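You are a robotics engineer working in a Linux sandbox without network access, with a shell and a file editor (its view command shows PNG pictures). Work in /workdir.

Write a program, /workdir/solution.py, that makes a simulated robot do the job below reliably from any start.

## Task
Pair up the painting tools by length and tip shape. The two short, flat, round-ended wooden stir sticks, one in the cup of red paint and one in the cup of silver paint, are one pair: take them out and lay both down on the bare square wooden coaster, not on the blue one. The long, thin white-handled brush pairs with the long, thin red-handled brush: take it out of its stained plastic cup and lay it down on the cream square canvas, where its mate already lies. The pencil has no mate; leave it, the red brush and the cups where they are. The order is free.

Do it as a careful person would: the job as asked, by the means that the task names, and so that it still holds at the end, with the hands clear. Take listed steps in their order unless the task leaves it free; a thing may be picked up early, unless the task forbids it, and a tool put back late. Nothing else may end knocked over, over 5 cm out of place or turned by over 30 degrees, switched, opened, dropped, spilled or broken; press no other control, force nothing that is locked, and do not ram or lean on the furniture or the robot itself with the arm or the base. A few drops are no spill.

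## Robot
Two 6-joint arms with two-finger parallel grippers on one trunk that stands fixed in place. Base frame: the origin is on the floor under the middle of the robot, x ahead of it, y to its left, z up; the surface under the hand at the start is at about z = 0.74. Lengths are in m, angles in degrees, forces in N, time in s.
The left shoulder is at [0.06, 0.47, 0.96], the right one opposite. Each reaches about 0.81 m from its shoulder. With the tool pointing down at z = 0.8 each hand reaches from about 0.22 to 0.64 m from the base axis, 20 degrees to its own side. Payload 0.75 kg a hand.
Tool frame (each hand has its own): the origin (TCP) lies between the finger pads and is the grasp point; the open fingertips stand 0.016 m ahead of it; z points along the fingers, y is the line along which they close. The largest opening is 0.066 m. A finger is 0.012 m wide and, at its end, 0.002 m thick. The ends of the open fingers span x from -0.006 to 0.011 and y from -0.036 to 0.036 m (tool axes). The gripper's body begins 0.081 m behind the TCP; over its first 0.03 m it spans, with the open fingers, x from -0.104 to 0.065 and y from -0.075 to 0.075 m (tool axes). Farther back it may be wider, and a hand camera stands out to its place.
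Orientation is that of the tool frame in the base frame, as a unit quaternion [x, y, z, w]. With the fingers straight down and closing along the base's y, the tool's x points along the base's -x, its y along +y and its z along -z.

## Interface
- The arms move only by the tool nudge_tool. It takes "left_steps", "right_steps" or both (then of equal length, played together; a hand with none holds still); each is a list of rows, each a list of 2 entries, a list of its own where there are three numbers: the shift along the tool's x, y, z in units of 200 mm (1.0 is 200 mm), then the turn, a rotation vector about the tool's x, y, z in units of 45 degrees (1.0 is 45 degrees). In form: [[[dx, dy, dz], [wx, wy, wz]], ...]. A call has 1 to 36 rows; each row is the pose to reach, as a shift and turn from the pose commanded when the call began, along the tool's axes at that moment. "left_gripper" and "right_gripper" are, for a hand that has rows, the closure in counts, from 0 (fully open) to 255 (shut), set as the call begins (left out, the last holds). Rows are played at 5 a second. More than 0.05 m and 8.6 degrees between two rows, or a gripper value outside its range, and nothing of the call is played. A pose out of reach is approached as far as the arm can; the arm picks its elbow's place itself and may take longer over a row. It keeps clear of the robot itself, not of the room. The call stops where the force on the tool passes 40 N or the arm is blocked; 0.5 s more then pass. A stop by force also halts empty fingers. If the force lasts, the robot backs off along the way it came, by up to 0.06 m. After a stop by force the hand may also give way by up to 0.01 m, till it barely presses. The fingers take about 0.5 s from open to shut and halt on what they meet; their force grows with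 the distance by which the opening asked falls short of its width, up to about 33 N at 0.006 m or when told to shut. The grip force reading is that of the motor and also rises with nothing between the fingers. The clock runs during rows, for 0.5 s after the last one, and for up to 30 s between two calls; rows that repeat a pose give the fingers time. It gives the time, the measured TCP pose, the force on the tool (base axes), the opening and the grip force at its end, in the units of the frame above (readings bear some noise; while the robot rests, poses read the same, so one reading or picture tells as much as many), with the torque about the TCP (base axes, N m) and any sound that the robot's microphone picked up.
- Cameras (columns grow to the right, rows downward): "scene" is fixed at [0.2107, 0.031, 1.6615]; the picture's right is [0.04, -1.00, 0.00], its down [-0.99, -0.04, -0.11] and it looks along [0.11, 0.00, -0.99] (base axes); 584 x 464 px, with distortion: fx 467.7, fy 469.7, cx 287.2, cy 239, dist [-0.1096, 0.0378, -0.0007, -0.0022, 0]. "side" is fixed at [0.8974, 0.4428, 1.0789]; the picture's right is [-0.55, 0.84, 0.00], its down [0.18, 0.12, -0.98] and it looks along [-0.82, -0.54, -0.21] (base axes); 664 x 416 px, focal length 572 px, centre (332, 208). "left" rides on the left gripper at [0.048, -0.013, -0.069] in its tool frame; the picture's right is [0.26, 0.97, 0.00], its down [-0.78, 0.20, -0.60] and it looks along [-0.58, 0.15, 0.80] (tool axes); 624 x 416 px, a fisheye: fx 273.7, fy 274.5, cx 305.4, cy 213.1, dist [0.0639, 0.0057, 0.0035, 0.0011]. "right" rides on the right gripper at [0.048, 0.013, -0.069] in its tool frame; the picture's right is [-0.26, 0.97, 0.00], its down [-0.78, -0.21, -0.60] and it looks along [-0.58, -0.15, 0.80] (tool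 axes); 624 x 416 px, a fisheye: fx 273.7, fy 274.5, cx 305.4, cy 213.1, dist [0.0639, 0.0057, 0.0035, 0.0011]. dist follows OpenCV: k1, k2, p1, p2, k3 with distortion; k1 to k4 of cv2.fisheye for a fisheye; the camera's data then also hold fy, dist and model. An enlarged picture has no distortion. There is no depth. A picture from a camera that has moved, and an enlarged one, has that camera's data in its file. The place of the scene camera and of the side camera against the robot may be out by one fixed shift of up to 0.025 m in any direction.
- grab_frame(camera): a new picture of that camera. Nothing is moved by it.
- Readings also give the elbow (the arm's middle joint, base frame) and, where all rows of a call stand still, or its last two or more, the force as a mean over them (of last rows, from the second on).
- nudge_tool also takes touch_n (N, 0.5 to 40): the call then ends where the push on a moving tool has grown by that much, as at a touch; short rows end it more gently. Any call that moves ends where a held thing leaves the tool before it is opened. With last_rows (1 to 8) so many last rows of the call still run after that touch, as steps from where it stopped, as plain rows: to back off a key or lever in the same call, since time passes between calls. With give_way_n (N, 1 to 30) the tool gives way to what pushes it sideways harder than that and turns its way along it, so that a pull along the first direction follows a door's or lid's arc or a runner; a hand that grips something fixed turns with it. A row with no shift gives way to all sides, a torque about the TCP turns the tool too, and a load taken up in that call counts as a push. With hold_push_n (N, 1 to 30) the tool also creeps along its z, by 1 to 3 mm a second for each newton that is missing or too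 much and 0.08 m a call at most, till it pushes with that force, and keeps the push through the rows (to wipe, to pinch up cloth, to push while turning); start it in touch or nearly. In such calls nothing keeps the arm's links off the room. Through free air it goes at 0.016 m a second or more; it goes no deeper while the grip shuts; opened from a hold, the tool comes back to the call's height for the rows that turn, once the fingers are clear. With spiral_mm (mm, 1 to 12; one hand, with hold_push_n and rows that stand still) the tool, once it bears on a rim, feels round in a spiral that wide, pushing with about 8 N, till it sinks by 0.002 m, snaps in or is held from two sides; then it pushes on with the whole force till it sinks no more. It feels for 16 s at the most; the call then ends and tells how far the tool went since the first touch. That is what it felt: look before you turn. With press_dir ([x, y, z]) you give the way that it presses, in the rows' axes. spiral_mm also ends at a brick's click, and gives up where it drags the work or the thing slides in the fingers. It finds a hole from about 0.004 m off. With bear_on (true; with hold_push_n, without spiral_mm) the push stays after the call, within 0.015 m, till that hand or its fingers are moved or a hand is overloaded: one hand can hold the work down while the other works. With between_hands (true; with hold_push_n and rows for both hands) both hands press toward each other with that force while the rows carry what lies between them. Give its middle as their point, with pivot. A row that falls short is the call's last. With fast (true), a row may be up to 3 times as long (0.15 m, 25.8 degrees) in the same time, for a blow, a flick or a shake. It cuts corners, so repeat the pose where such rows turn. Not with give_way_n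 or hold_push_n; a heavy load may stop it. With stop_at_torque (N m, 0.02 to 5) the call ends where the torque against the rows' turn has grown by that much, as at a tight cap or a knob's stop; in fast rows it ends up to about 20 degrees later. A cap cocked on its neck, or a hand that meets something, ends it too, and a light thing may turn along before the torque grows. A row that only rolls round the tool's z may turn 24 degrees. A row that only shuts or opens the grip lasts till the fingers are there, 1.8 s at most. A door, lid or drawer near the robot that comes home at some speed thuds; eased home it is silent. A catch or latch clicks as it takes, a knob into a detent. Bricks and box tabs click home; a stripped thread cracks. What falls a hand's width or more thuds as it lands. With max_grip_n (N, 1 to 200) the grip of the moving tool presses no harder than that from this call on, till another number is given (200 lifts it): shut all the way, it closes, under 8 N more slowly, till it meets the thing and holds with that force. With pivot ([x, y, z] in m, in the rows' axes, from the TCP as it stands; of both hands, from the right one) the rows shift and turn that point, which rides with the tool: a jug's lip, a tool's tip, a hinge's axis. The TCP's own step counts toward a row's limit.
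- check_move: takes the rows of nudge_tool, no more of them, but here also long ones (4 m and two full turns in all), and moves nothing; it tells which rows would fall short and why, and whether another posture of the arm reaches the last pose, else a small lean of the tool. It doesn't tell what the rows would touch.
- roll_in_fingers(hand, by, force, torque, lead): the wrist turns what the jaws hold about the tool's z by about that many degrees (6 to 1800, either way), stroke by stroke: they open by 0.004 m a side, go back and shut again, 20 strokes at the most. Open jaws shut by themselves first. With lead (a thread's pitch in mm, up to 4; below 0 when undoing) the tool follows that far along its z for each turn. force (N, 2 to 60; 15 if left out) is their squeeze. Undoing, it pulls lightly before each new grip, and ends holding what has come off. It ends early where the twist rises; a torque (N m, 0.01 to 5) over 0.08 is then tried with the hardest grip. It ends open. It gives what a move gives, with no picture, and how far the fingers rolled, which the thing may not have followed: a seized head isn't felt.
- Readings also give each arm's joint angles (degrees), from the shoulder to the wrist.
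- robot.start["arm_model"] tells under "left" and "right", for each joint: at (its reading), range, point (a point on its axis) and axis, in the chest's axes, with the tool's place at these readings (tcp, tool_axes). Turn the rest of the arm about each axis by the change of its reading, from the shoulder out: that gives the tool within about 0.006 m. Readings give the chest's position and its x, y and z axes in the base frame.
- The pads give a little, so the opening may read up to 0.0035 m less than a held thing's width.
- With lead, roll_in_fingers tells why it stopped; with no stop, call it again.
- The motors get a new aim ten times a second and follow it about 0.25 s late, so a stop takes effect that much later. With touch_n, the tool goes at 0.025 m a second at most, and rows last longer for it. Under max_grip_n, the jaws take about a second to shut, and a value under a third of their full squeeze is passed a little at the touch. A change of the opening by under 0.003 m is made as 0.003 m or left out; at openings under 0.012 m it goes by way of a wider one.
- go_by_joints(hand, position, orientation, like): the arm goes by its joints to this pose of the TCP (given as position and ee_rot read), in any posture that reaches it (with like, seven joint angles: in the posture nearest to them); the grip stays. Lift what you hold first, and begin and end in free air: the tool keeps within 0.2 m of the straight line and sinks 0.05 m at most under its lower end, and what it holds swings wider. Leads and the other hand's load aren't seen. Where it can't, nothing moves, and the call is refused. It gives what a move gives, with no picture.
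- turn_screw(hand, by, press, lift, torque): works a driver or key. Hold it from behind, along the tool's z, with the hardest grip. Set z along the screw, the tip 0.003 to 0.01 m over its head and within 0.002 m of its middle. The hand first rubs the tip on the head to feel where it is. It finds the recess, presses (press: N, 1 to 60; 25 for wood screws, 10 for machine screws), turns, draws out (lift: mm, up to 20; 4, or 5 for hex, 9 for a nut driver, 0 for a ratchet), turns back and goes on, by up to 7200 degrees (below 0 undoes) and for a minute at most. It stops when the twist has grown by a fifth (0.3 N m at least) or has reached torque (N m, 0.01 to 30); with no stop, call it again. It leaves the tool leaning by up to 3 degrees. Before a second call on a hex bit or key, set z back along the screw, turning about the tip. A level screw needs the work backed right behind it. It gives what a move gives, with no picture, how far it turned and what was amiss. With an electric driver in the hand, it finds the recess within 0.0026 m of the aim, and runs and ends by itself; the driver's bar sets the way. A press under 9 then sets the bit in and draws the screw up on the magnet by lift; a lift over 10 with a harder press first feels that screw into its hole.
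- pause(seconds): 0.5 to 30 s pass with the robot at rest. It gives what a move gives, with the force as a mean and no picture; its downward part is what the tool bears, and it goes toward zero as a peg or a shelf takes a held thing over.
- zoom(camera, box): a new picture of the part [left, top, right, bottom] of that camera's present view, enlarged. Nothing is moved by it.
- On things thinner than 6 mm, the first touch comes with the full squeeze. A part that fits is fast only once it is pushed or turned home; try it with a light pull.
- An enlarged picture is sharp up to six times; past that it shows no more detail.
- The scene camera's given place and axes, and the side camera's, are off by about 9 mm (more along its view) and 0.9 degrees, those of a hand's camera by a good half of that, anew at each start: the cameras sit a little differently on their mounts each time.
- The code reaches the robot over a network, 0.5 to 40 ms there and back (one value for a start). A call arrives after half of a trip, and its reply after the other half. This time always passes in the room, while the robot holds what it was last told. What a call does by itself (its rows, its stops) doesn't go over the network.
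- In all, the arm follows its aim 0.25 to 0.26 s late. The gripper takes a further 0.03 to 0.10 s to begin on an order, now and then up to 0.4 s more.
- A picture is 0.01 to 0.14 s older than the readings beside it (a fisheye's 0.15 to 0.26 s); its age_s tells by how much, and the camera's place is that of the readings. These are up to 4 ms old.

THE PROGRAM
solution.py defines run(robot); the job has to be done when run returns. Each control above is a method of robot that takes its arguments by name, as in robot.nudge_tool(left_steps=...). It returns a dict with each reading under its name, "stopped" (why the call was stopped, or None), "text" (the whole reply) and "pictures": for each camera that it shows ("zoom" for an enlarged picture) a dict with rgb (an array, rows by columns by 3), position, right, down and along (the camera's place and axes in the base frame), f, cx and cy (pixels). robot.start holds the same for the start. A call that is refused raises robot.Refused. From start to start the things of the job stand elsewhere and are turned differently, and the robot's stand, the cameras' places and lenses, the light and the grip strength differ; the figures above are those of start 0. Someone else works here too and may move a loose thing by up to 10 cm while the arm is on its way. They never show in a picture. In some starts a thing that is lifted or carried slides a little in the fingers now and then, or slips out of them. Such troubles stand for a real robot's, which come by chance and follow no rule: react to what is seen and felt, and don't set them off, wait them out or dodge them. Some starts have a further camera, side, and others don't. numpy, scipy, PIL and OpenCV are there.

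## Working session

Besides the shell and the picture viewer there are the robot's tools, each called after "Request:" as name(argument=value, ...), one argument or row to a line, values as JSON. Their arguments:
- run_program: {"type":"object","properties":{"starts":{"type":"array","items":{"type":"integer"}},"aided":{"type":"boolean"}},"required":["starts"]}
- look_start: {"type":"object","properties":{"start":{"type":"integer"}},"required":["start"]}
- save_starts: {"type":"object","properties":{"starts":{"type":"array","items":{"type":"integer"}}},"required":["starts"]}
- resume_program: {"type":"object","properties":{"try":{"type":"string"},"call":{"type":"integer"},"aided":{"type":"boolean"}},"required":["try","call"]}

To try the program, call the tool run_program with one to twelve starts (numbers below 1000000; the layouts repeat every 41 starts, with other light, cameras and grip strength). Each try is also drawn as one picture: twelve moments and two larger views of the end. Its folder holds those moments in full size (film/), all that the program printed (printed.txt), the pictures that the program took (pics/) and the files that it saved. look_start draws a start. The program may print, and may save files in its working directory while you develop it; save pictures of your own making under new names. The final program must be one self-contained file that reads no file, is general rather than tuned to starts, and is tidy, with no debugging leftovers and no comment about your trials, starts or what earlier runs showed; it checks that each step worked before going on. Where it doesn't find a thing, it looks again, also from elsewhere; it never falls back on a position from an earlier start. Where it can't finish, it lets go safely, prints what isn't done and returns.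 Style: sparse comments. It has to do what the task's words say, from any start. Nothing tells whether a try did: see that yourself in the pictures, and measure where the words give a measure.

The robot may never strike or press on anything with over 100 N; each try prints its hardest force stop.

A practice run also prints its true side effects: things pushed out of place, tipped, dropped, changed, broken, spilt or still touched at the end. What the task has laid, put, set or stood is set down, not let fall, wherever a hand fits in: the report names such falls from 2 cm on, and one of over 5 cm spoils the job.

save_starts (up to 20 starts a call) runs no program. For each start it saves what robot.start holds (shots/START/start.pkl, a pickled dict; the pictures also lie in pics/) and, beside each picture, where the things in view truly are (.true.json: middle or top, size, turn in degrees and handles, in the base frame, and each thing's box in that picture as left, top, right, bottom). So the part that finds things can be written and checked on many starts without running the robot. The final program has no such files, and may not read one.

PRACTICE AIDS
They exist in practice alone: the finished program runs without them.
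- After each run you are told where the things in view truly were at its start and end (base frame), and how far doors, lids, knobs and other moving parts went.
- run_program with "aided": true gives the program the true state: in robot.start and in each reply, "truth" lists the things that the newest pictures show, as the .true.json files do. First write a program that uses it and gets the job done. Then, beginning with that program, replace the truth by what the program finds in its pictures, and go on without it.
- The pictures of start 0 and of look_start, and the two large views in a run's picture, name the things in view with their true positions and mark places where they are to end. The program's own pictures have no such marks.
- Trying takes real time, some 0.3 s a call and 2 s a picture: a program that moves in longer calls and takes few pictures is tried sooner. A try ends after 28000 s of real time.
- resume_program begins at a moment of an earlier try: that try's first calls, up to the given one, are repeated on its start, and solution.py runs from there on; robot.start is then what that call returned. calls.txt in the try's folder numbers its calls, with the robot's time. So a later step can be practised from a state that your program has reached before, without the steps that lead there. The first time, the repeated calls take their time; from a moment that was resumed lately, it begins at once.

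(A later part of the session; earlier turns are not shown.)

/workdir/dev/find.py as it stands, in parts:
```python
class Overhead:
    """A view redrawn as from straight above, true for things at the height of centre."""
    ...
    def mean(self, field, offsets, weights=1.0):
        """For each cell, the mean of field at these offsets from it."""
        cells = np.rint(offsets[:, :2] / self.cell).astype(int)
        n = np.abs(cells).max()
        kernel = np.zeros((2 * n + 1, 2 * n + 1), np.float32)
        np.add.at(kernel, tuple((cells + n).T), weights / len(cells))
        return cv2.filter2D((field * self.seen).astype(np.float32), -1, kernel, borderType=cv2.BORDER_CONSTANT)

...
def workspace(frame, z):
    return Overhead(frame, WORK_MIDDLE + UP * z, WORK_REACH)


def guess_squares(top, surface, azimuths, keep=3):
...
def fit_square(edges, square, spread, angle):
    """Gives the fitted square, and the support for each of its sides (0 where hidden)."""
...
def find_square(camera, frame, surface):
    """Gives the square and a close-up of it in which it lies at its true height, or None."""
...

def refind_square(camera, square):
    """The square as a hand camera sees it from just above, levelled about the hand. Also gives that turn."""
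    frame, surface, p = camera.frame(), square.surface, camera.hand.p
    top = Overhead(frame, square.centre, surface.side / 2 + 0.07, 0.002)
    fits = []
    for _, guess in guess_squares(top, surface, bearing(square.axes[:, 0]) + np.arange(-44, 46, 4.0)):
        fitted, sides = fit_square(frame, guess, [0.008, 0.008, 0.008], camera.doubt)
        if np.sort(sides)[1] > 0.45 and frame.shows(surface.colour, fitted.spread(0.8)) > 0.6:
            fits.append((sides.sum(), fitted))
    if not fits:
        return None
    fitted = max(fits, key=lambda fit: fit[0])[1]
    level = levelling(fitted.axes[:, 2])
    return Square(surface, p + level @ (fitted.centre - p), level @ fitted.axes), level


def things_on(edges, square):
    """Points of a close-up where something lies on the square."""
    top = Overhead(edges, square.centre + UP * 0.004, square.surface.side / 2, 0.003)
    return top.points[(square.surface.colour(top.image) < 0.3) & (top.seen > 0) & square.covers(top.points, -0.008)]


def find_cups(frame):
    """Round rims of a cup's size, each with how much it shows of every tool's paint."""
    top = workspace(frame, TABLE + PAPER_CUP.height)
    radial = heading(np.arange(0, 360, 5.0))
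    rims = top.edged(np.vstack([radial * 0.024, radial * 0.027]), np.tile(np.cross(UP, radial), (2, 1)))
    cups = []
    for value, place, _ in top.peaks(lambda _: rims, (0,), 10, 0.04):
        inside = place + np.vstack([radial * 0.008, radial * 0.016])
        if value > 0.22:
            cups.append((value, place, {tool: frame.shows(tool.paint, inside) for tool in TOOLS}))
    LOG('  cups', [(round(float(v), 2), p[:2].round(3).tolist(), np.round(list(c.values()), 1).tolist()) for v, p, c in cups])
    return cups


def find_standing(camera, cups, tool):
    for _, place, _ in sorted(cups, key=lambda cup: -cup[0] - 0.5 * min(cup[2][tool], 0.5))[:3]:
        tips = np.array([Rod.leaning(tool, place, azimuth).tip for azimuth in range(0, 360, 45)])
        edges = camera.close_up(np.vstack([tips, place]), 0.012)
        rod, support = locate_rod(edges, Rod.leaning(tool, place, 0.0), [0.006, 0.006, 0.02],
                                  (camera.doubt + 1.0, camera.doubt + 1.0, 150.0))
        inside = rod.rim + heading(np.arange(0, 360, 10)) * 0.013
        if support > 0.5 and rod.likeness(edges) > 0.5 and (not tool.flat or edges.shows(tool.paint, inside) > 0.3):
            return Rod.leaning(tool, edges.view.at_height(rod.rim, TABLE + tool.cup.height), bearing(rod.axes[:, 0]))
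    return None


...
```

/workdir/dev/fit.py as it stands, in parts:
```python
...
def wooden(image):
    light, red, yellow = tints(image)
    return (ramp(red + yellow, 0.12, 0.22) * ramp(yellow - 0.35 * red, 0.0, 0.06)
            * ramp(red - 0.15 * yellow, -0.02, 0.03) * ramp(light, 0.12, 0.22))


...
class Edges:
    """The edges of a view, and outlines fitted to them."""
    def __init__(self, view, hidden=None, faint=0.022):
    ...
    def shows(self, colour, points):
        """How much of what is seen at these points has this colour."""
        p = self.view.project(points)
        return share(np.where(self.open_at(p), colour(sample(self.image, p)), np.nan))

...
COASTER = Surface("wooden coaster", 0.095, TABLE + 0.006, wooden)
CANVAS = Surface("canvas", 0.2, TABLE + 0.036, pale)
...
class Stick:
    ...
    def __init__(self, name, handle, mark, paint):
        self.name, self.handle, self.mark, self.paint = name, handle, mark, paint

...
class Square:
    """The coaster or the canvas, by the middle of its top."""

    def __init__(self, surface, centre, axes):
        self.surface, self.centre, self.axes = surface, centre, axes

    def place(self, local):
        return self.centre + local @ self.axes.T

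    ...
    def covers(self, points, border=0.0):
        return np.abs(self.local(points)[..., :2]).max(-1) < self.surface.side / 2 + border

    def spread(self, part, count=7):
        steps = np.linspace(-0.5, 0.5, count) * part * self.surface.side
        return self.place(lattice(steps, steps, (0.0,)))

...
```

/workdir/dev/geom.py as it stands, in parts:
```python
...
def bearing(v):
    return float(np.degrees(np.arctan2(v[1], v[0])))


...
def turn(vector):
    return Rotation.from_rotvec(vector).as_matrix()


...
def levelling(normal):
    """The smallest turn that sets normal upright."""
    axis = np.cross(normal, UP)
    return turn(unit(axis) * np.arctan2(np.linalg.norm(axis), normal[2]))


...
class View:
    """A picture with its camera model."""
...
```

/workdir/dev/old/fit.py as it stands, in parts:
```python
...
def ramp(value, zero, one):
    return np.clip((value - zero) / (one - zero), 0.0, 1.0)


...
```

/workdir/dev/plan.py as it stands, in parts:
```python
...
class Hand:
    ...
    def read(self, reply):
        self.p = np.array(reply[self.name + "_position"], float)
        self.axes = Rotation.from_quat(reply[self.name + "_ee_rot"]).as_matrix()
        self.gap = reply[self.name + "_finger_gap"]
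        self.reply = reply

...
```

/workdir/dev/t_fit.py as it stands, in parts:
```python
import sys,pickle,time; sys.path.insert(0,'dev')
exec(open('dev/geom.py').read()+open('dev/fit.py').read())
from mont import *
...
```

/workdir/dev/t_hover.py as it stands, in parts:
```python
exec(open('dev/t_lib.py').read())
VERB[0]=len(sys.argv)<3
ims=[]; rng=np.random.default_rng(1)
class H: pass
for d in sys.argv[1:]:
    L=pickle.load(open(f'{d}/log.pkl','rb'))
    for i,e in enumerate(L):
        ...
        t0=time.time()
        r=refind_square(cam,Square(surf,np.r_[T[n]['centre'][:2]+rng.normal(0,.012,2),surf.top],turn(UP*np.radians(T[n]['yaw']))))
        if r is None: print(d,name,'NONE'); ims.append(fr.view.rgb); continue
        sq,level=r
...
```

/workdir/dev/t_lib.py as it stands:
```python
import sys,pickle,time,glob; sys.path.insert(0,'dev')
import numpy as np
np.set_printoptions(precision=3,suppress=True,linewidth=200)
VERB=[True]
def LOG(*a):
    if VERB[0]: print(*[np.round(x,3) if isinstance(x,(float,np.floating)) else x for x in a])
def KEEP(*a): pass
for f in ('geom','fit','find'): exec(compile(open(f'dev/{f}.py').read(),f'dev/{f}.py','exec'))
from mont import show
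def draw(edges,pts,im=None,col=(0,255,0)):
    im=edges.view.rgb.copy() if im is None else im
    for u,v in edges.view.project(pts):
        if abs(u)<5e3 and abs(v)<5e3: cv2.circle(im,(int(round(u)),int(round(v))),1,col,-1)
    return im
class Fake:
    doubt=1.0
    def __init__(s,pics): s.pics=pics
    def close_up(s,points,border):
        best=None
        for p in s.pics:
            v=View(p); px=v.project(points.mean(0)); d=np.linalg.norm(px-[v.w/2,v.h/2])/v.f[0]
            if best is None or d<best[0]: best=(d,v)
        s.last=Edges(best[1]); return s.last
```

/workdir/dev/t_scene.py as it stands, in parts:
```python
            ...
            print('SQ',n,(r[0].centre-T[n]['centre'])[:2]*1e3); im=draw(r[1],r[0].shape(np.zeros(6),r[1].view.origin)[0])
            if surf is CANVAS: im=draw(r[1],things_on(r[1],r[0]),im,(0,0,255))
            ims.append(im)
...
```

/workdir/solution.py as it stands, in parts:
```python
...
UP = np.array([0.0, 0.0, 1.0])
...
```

View /workdir/dev/m1.png

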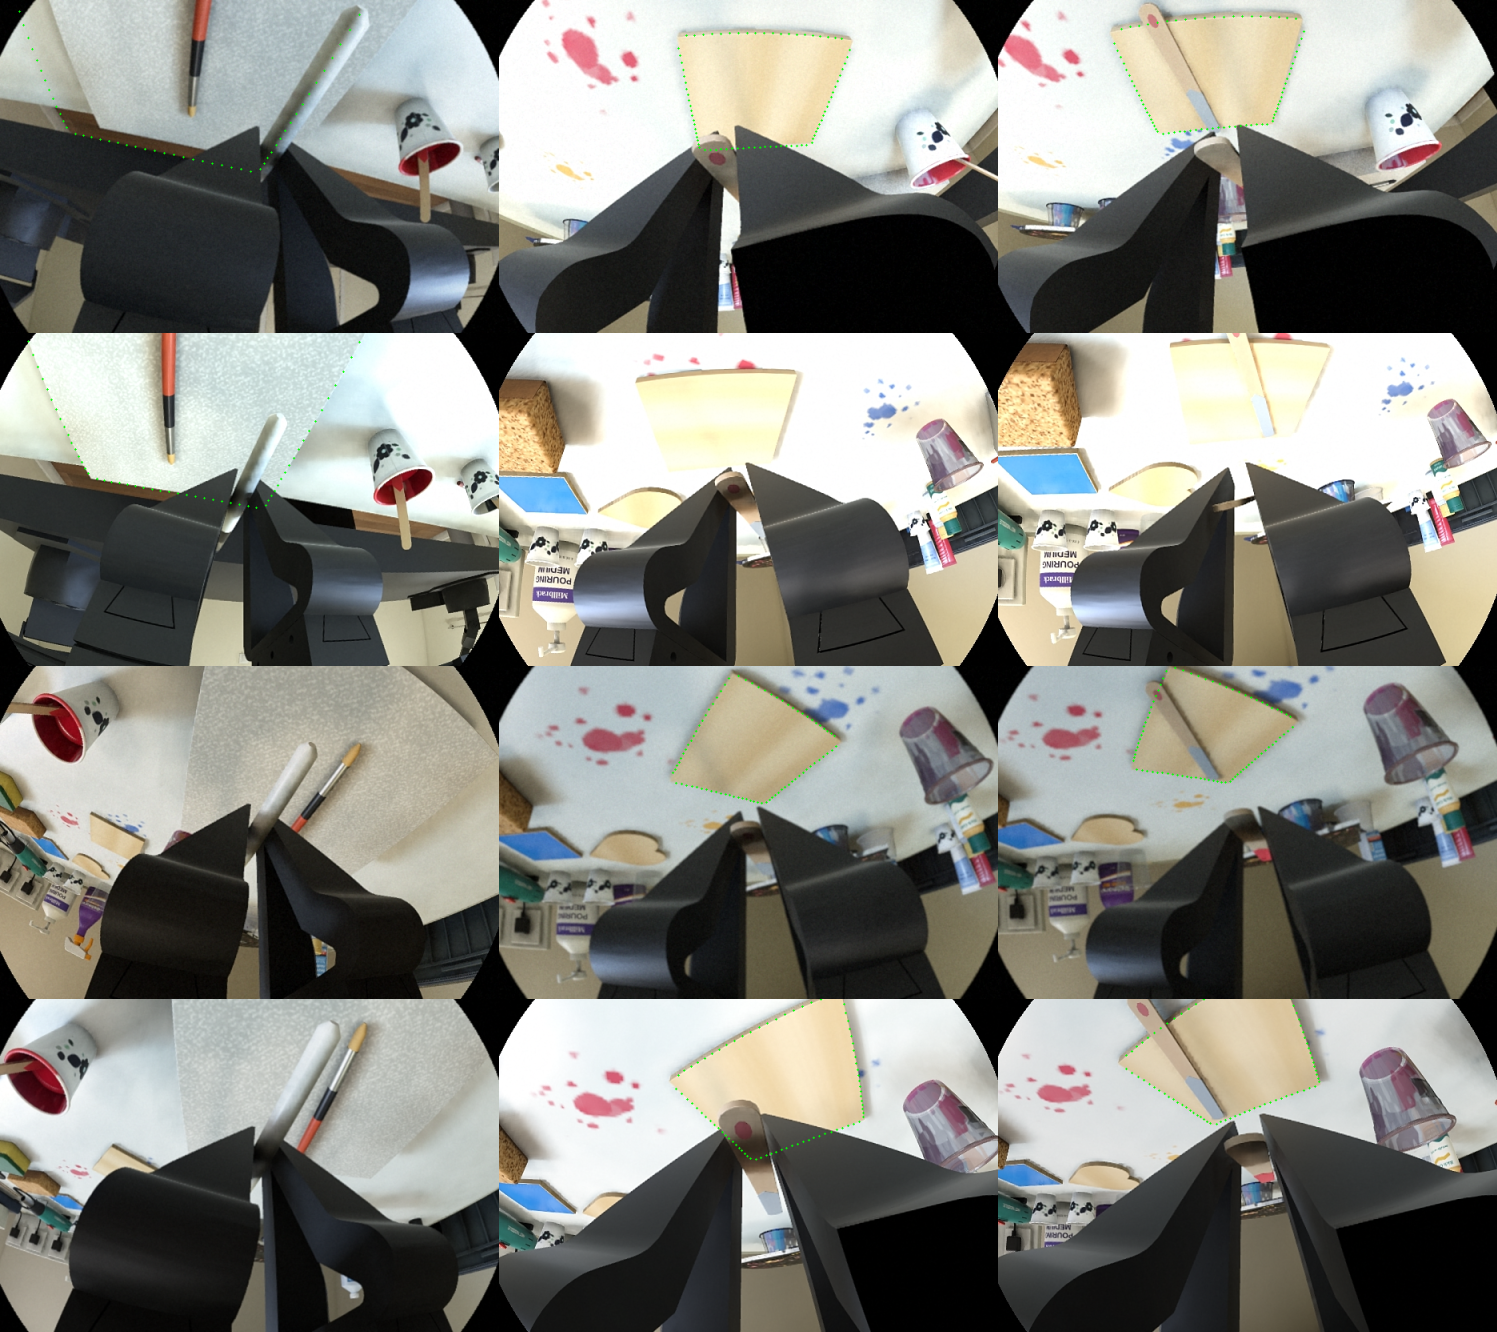

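```bash
cd /workdir && python3 - <<'EOF'
s=open('dev/find.py').read()
a=s.index('def refind_square'); b=s.index('def find_cups')
s=s[:a]+'''def refind_coaster(camera, coaster):
    """The coaster as a hand camera sees it from just above, levelled about the hand. Also gives that turn."""
    frame, p = camera.frame(), camera.hand.p
    fits = []
    for _, guess in guess_squares(Overhead(frame, coaster.centre, 0.14, 0.002), COASTER,
                                  bearing(coaster.axes[:, 0]) + np.arange(-44, 46, 4.0)):
        fitted, sides = fit_square(frame, guess, [0.008, 0.008, 0.008], camera.doubt)
        if np.sort(sides)[1] > 0.4 and sides.sum() > 2.0 and frame.shows(wooden, fitted.spread(0.8)) > 0.5:
            fits.append((sides.sum(), fitted))
    if not fits:
        return None
    fitted = max(fits, key=lambda fit: fit[0])[1]
    level = levelling(fitted.axes[:, 2])
    return Square(COASTER, p + level @ (fitted.centre - p), level @ fitted.axes, coaster.marks), level


def find_marks(edges, canvas):
    """The red and the black parts of the brush that lies on the canvas, in the canvas's axes."""
    top = Overhead(edges, canvas.centre + UP * 0.004, 0.14, 0.002)
    over = (top.seen > 0) & canvas.covers(top.points, -0.008)
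    return {colour: canvas.local(top.points[over & (colour(top.image) > 0.6)]) for colour in (reddish, sooty)}


def refind_canvas(camera, canvas):
    """From just above, the canvas's pale edges hardly show, so it is placed by the brush on it."""
    top = Overhead(camera.frame(), canvas.centre + UP * 0.004, 0.17, 0.002)
    matched = seen = 0.0
    for colour, local in canvas.marks.items():
        if len(local):
            field = cv2.dilate(colour(top.image), np.ones((3, 3), np.uint8))
            matched = matched + top.mean(field - 0.7 * ndimage.uniform_filter(field, 15), local @ canvas.axes.T)
            seen = seen + top.mean(top.seen, local @ canvas.axes.T)
    distance = np.linalg.norm(top.points - canvas.centre, axis=2)
    cell = np.unravel_index(np.argmax(matched - 3.0 * distance), distance.shape)
    LOG('  marks', top.points[cell] - canvas.centre, matched[cell], seen[cell])
    if matched[cell] < max(0.15, 0.25 * seen[cell]):
        return None
    return Square(CANVAS, top.points[cell] - UP * 0.004, canvas.axes, canvas.marks), np.eye(3)


'''+s[b:]
s=s.replace("key=lambda cup: -cup[0] - 0.5 * min(cup[2][tool], 0.5))","key=lambda cup: -cup[0] - np.sqrt(cup[2][tool]))")
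open('dev/find.py','w').write(s)
s=open('dev/fit.py').read()
s=s.replace('''    return (ramp(red + yellow, 0.12, 0.22) * ramp(yellow - 0.35 * red, 0.0, 0.06)
            * ramp(red - 0.15 * yellow, -0.02, 0.03) * ramp(light, 0.12, 0.22))
''','''    tan = (ramp(red + yellow, 0.12, 0.22) * ramp(yellow - 0.35 * red, 0.0, 0.06)
           * ramp(red - 0.15 * yellow, -0.02, 0.03) * ramp(light, 0.12, 0.22))
    overexposed = ramp(image[..., 0], 0.95, 0.99) * ramp(yellow, 0.04, 0.1)
    return np.maximum(tan, overexposed)
''')
s=s.replace('''    def __init__(self, surface, centre, axes):
        self.surface, self.centre, self.axes = surface, centre, axes
''','''    def __init__(self, surface, centre, axes, marks=None):
        self.surface, self.centre, self.axes, self.marks = surface, centre, axes, marks or {}
''')
open('dev/fit.py','w').write(s)
s=open('dev/t_scene.py').read()
s=s.replace("things_on(r[1],r[0])","r[0].place(np.vstack(list(find_marks(r[1],r[0]).values())))")
open('dev/t_scene.py','w').write(s)
s=open('dev/t_hover.py').read()
s=s.replace("""        r=refind_square(cam,Square(surf,np.r_[T[n]['centre'][:2]+rng.normal(0,.012,2),surf.top],turn(UP*np.radians(T[n]['yaw']))))
""","""        sq=Square(surf,np.r_[T[n]['centre'][:2]+rng.normal(0,.012,2),surf.top],turn(UP*np.radians(T[n]['yaw'])))
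        if surf is CANVAS:
            f0=Edges(View(L[0]['pic'])); g=guess_squares(workspace(f0,surf.top),surf,np.arange(0,90,3.))[0][1]
            sq.axes=g.axes; sq.marks=MARKS
            sq.axes=np.eye(3)
        r=(refind_canvas if surf is CANVAS else refind_coaster)(cam,sq)
""")
s=s.replace("class H: pass","""class H: pass
L=pickle.load(open('runs/004_start0/log.pkl','rb')); r=find_square(Fake([L[5]['pic']]),Edges(View(L[0]['pic'])),CANVAS)
MARKS={k:v@r[0].axes.T for k,v in find_marks(r[1],r[0]).items()}; print({k.__name__:len(v) for k,v in MARKS.items()})""")
s=s.replace("VERB[0]=len(sys.argv)<3","VERB[0]=False").replace("r=(refind_canvas","VERB[0]=surf is CANVAS\n        r=(refind_canvas")
s=s.replace("f0=Edges(View(L[0]['pic'])); g=guess_squares(workspace(f0,surf.top),surf,np.arange(0,90,3.))[0][1]\n            sq.axes=g.axes; ","")
open('dev/t_hover.py','w').write(s)
EOF
python3 dev/t_hover.py runs/005_start0 runs/006_start{1,2,3,4,5,6} | grep -vE "^_start[02-6] (sil|red)"; python3 dev/t_scene.py 0 4 | grep -E "ROD|MISS"
```

```text
{'reddish': 124, 'sooty': 59}
  marks [-0.006 -0.016  0.004] 1.003 1.339
_start0 art br abs [-1.853 -6.141  0.   ] rel along/across [-12.6   1.2] dz -5.7 lev [0. 0.] 0.0
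  marks [-0.004 -0.002  0.004] 1.196 1.645
_start1 art br abs [-10.443   4.973   0.   ] rel along/across [ 7.7 -2.8] dz -2.6 lev [0. 0.] 0.0
_start1 silver abs [ 5.783 -0.173 -1.735] rel along/across [-3.2 -0.8] dz -3.3 lev [ 0.711 -1.406] 0.2
_start1 red st abs [5.513 1.159 1.825] rel along/across [-6.9 -0.7] dz -9.0 lev [ 1.016 -3.216] 0.3
  marks [0.028 0.012 0.004] 0.771 1.129
_start2 art br abs [19.163 10.045  0.   ] rel along/across [10.5  8.1] dz -2.5 lev [0. 0.] 0.0
  marks [-0.002  0.     0.004] 0.916 1.387
_start3 art br abs [-11.383  -3.086   0.   ] rel along/across [-15.1  -8.8] dz -2.5 lev [0. 0.] 0.0
  marks [0.018 0.028 0.004] 1.148 1.597
_start4 art br abs [-14.534   5.332   0.   ] rel along/across [12.4 -2.6] dz 1.3 lev [0. 0.] 0.0
  marks [-0.034  0.008  0.004] 1.038 1.411
_start5 art br abs [-8.586 -5.344  0.   ] rel along/across [3.1 1.7] dz -0.4 lev [0. 0.] 0.0
  marks [0.008 0.03  0.004] 0.978 1.363
_start6 art br abs [ 1.832 10.223  0.   ] rel along/across [-10.4  -2.9] dz -2.9 lev [0. 0.] 0.0
ROD art brush [ 14.18 -27.75] 1.0015687185135107
ROD silver stir stick [ 14.379 -23.334] -2.3342998083764996
ROD red stir stick [ 15.767 -24.166] -7.369155820921094
ROD art brush [ 22.588 -31.789] 1.9495833795207886
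ROD silver stir stick [ 25.121 -33.776] -1.7702971336689188
ROD red stir stick [ 23.469 -32.303] -6.2162374229429815
```

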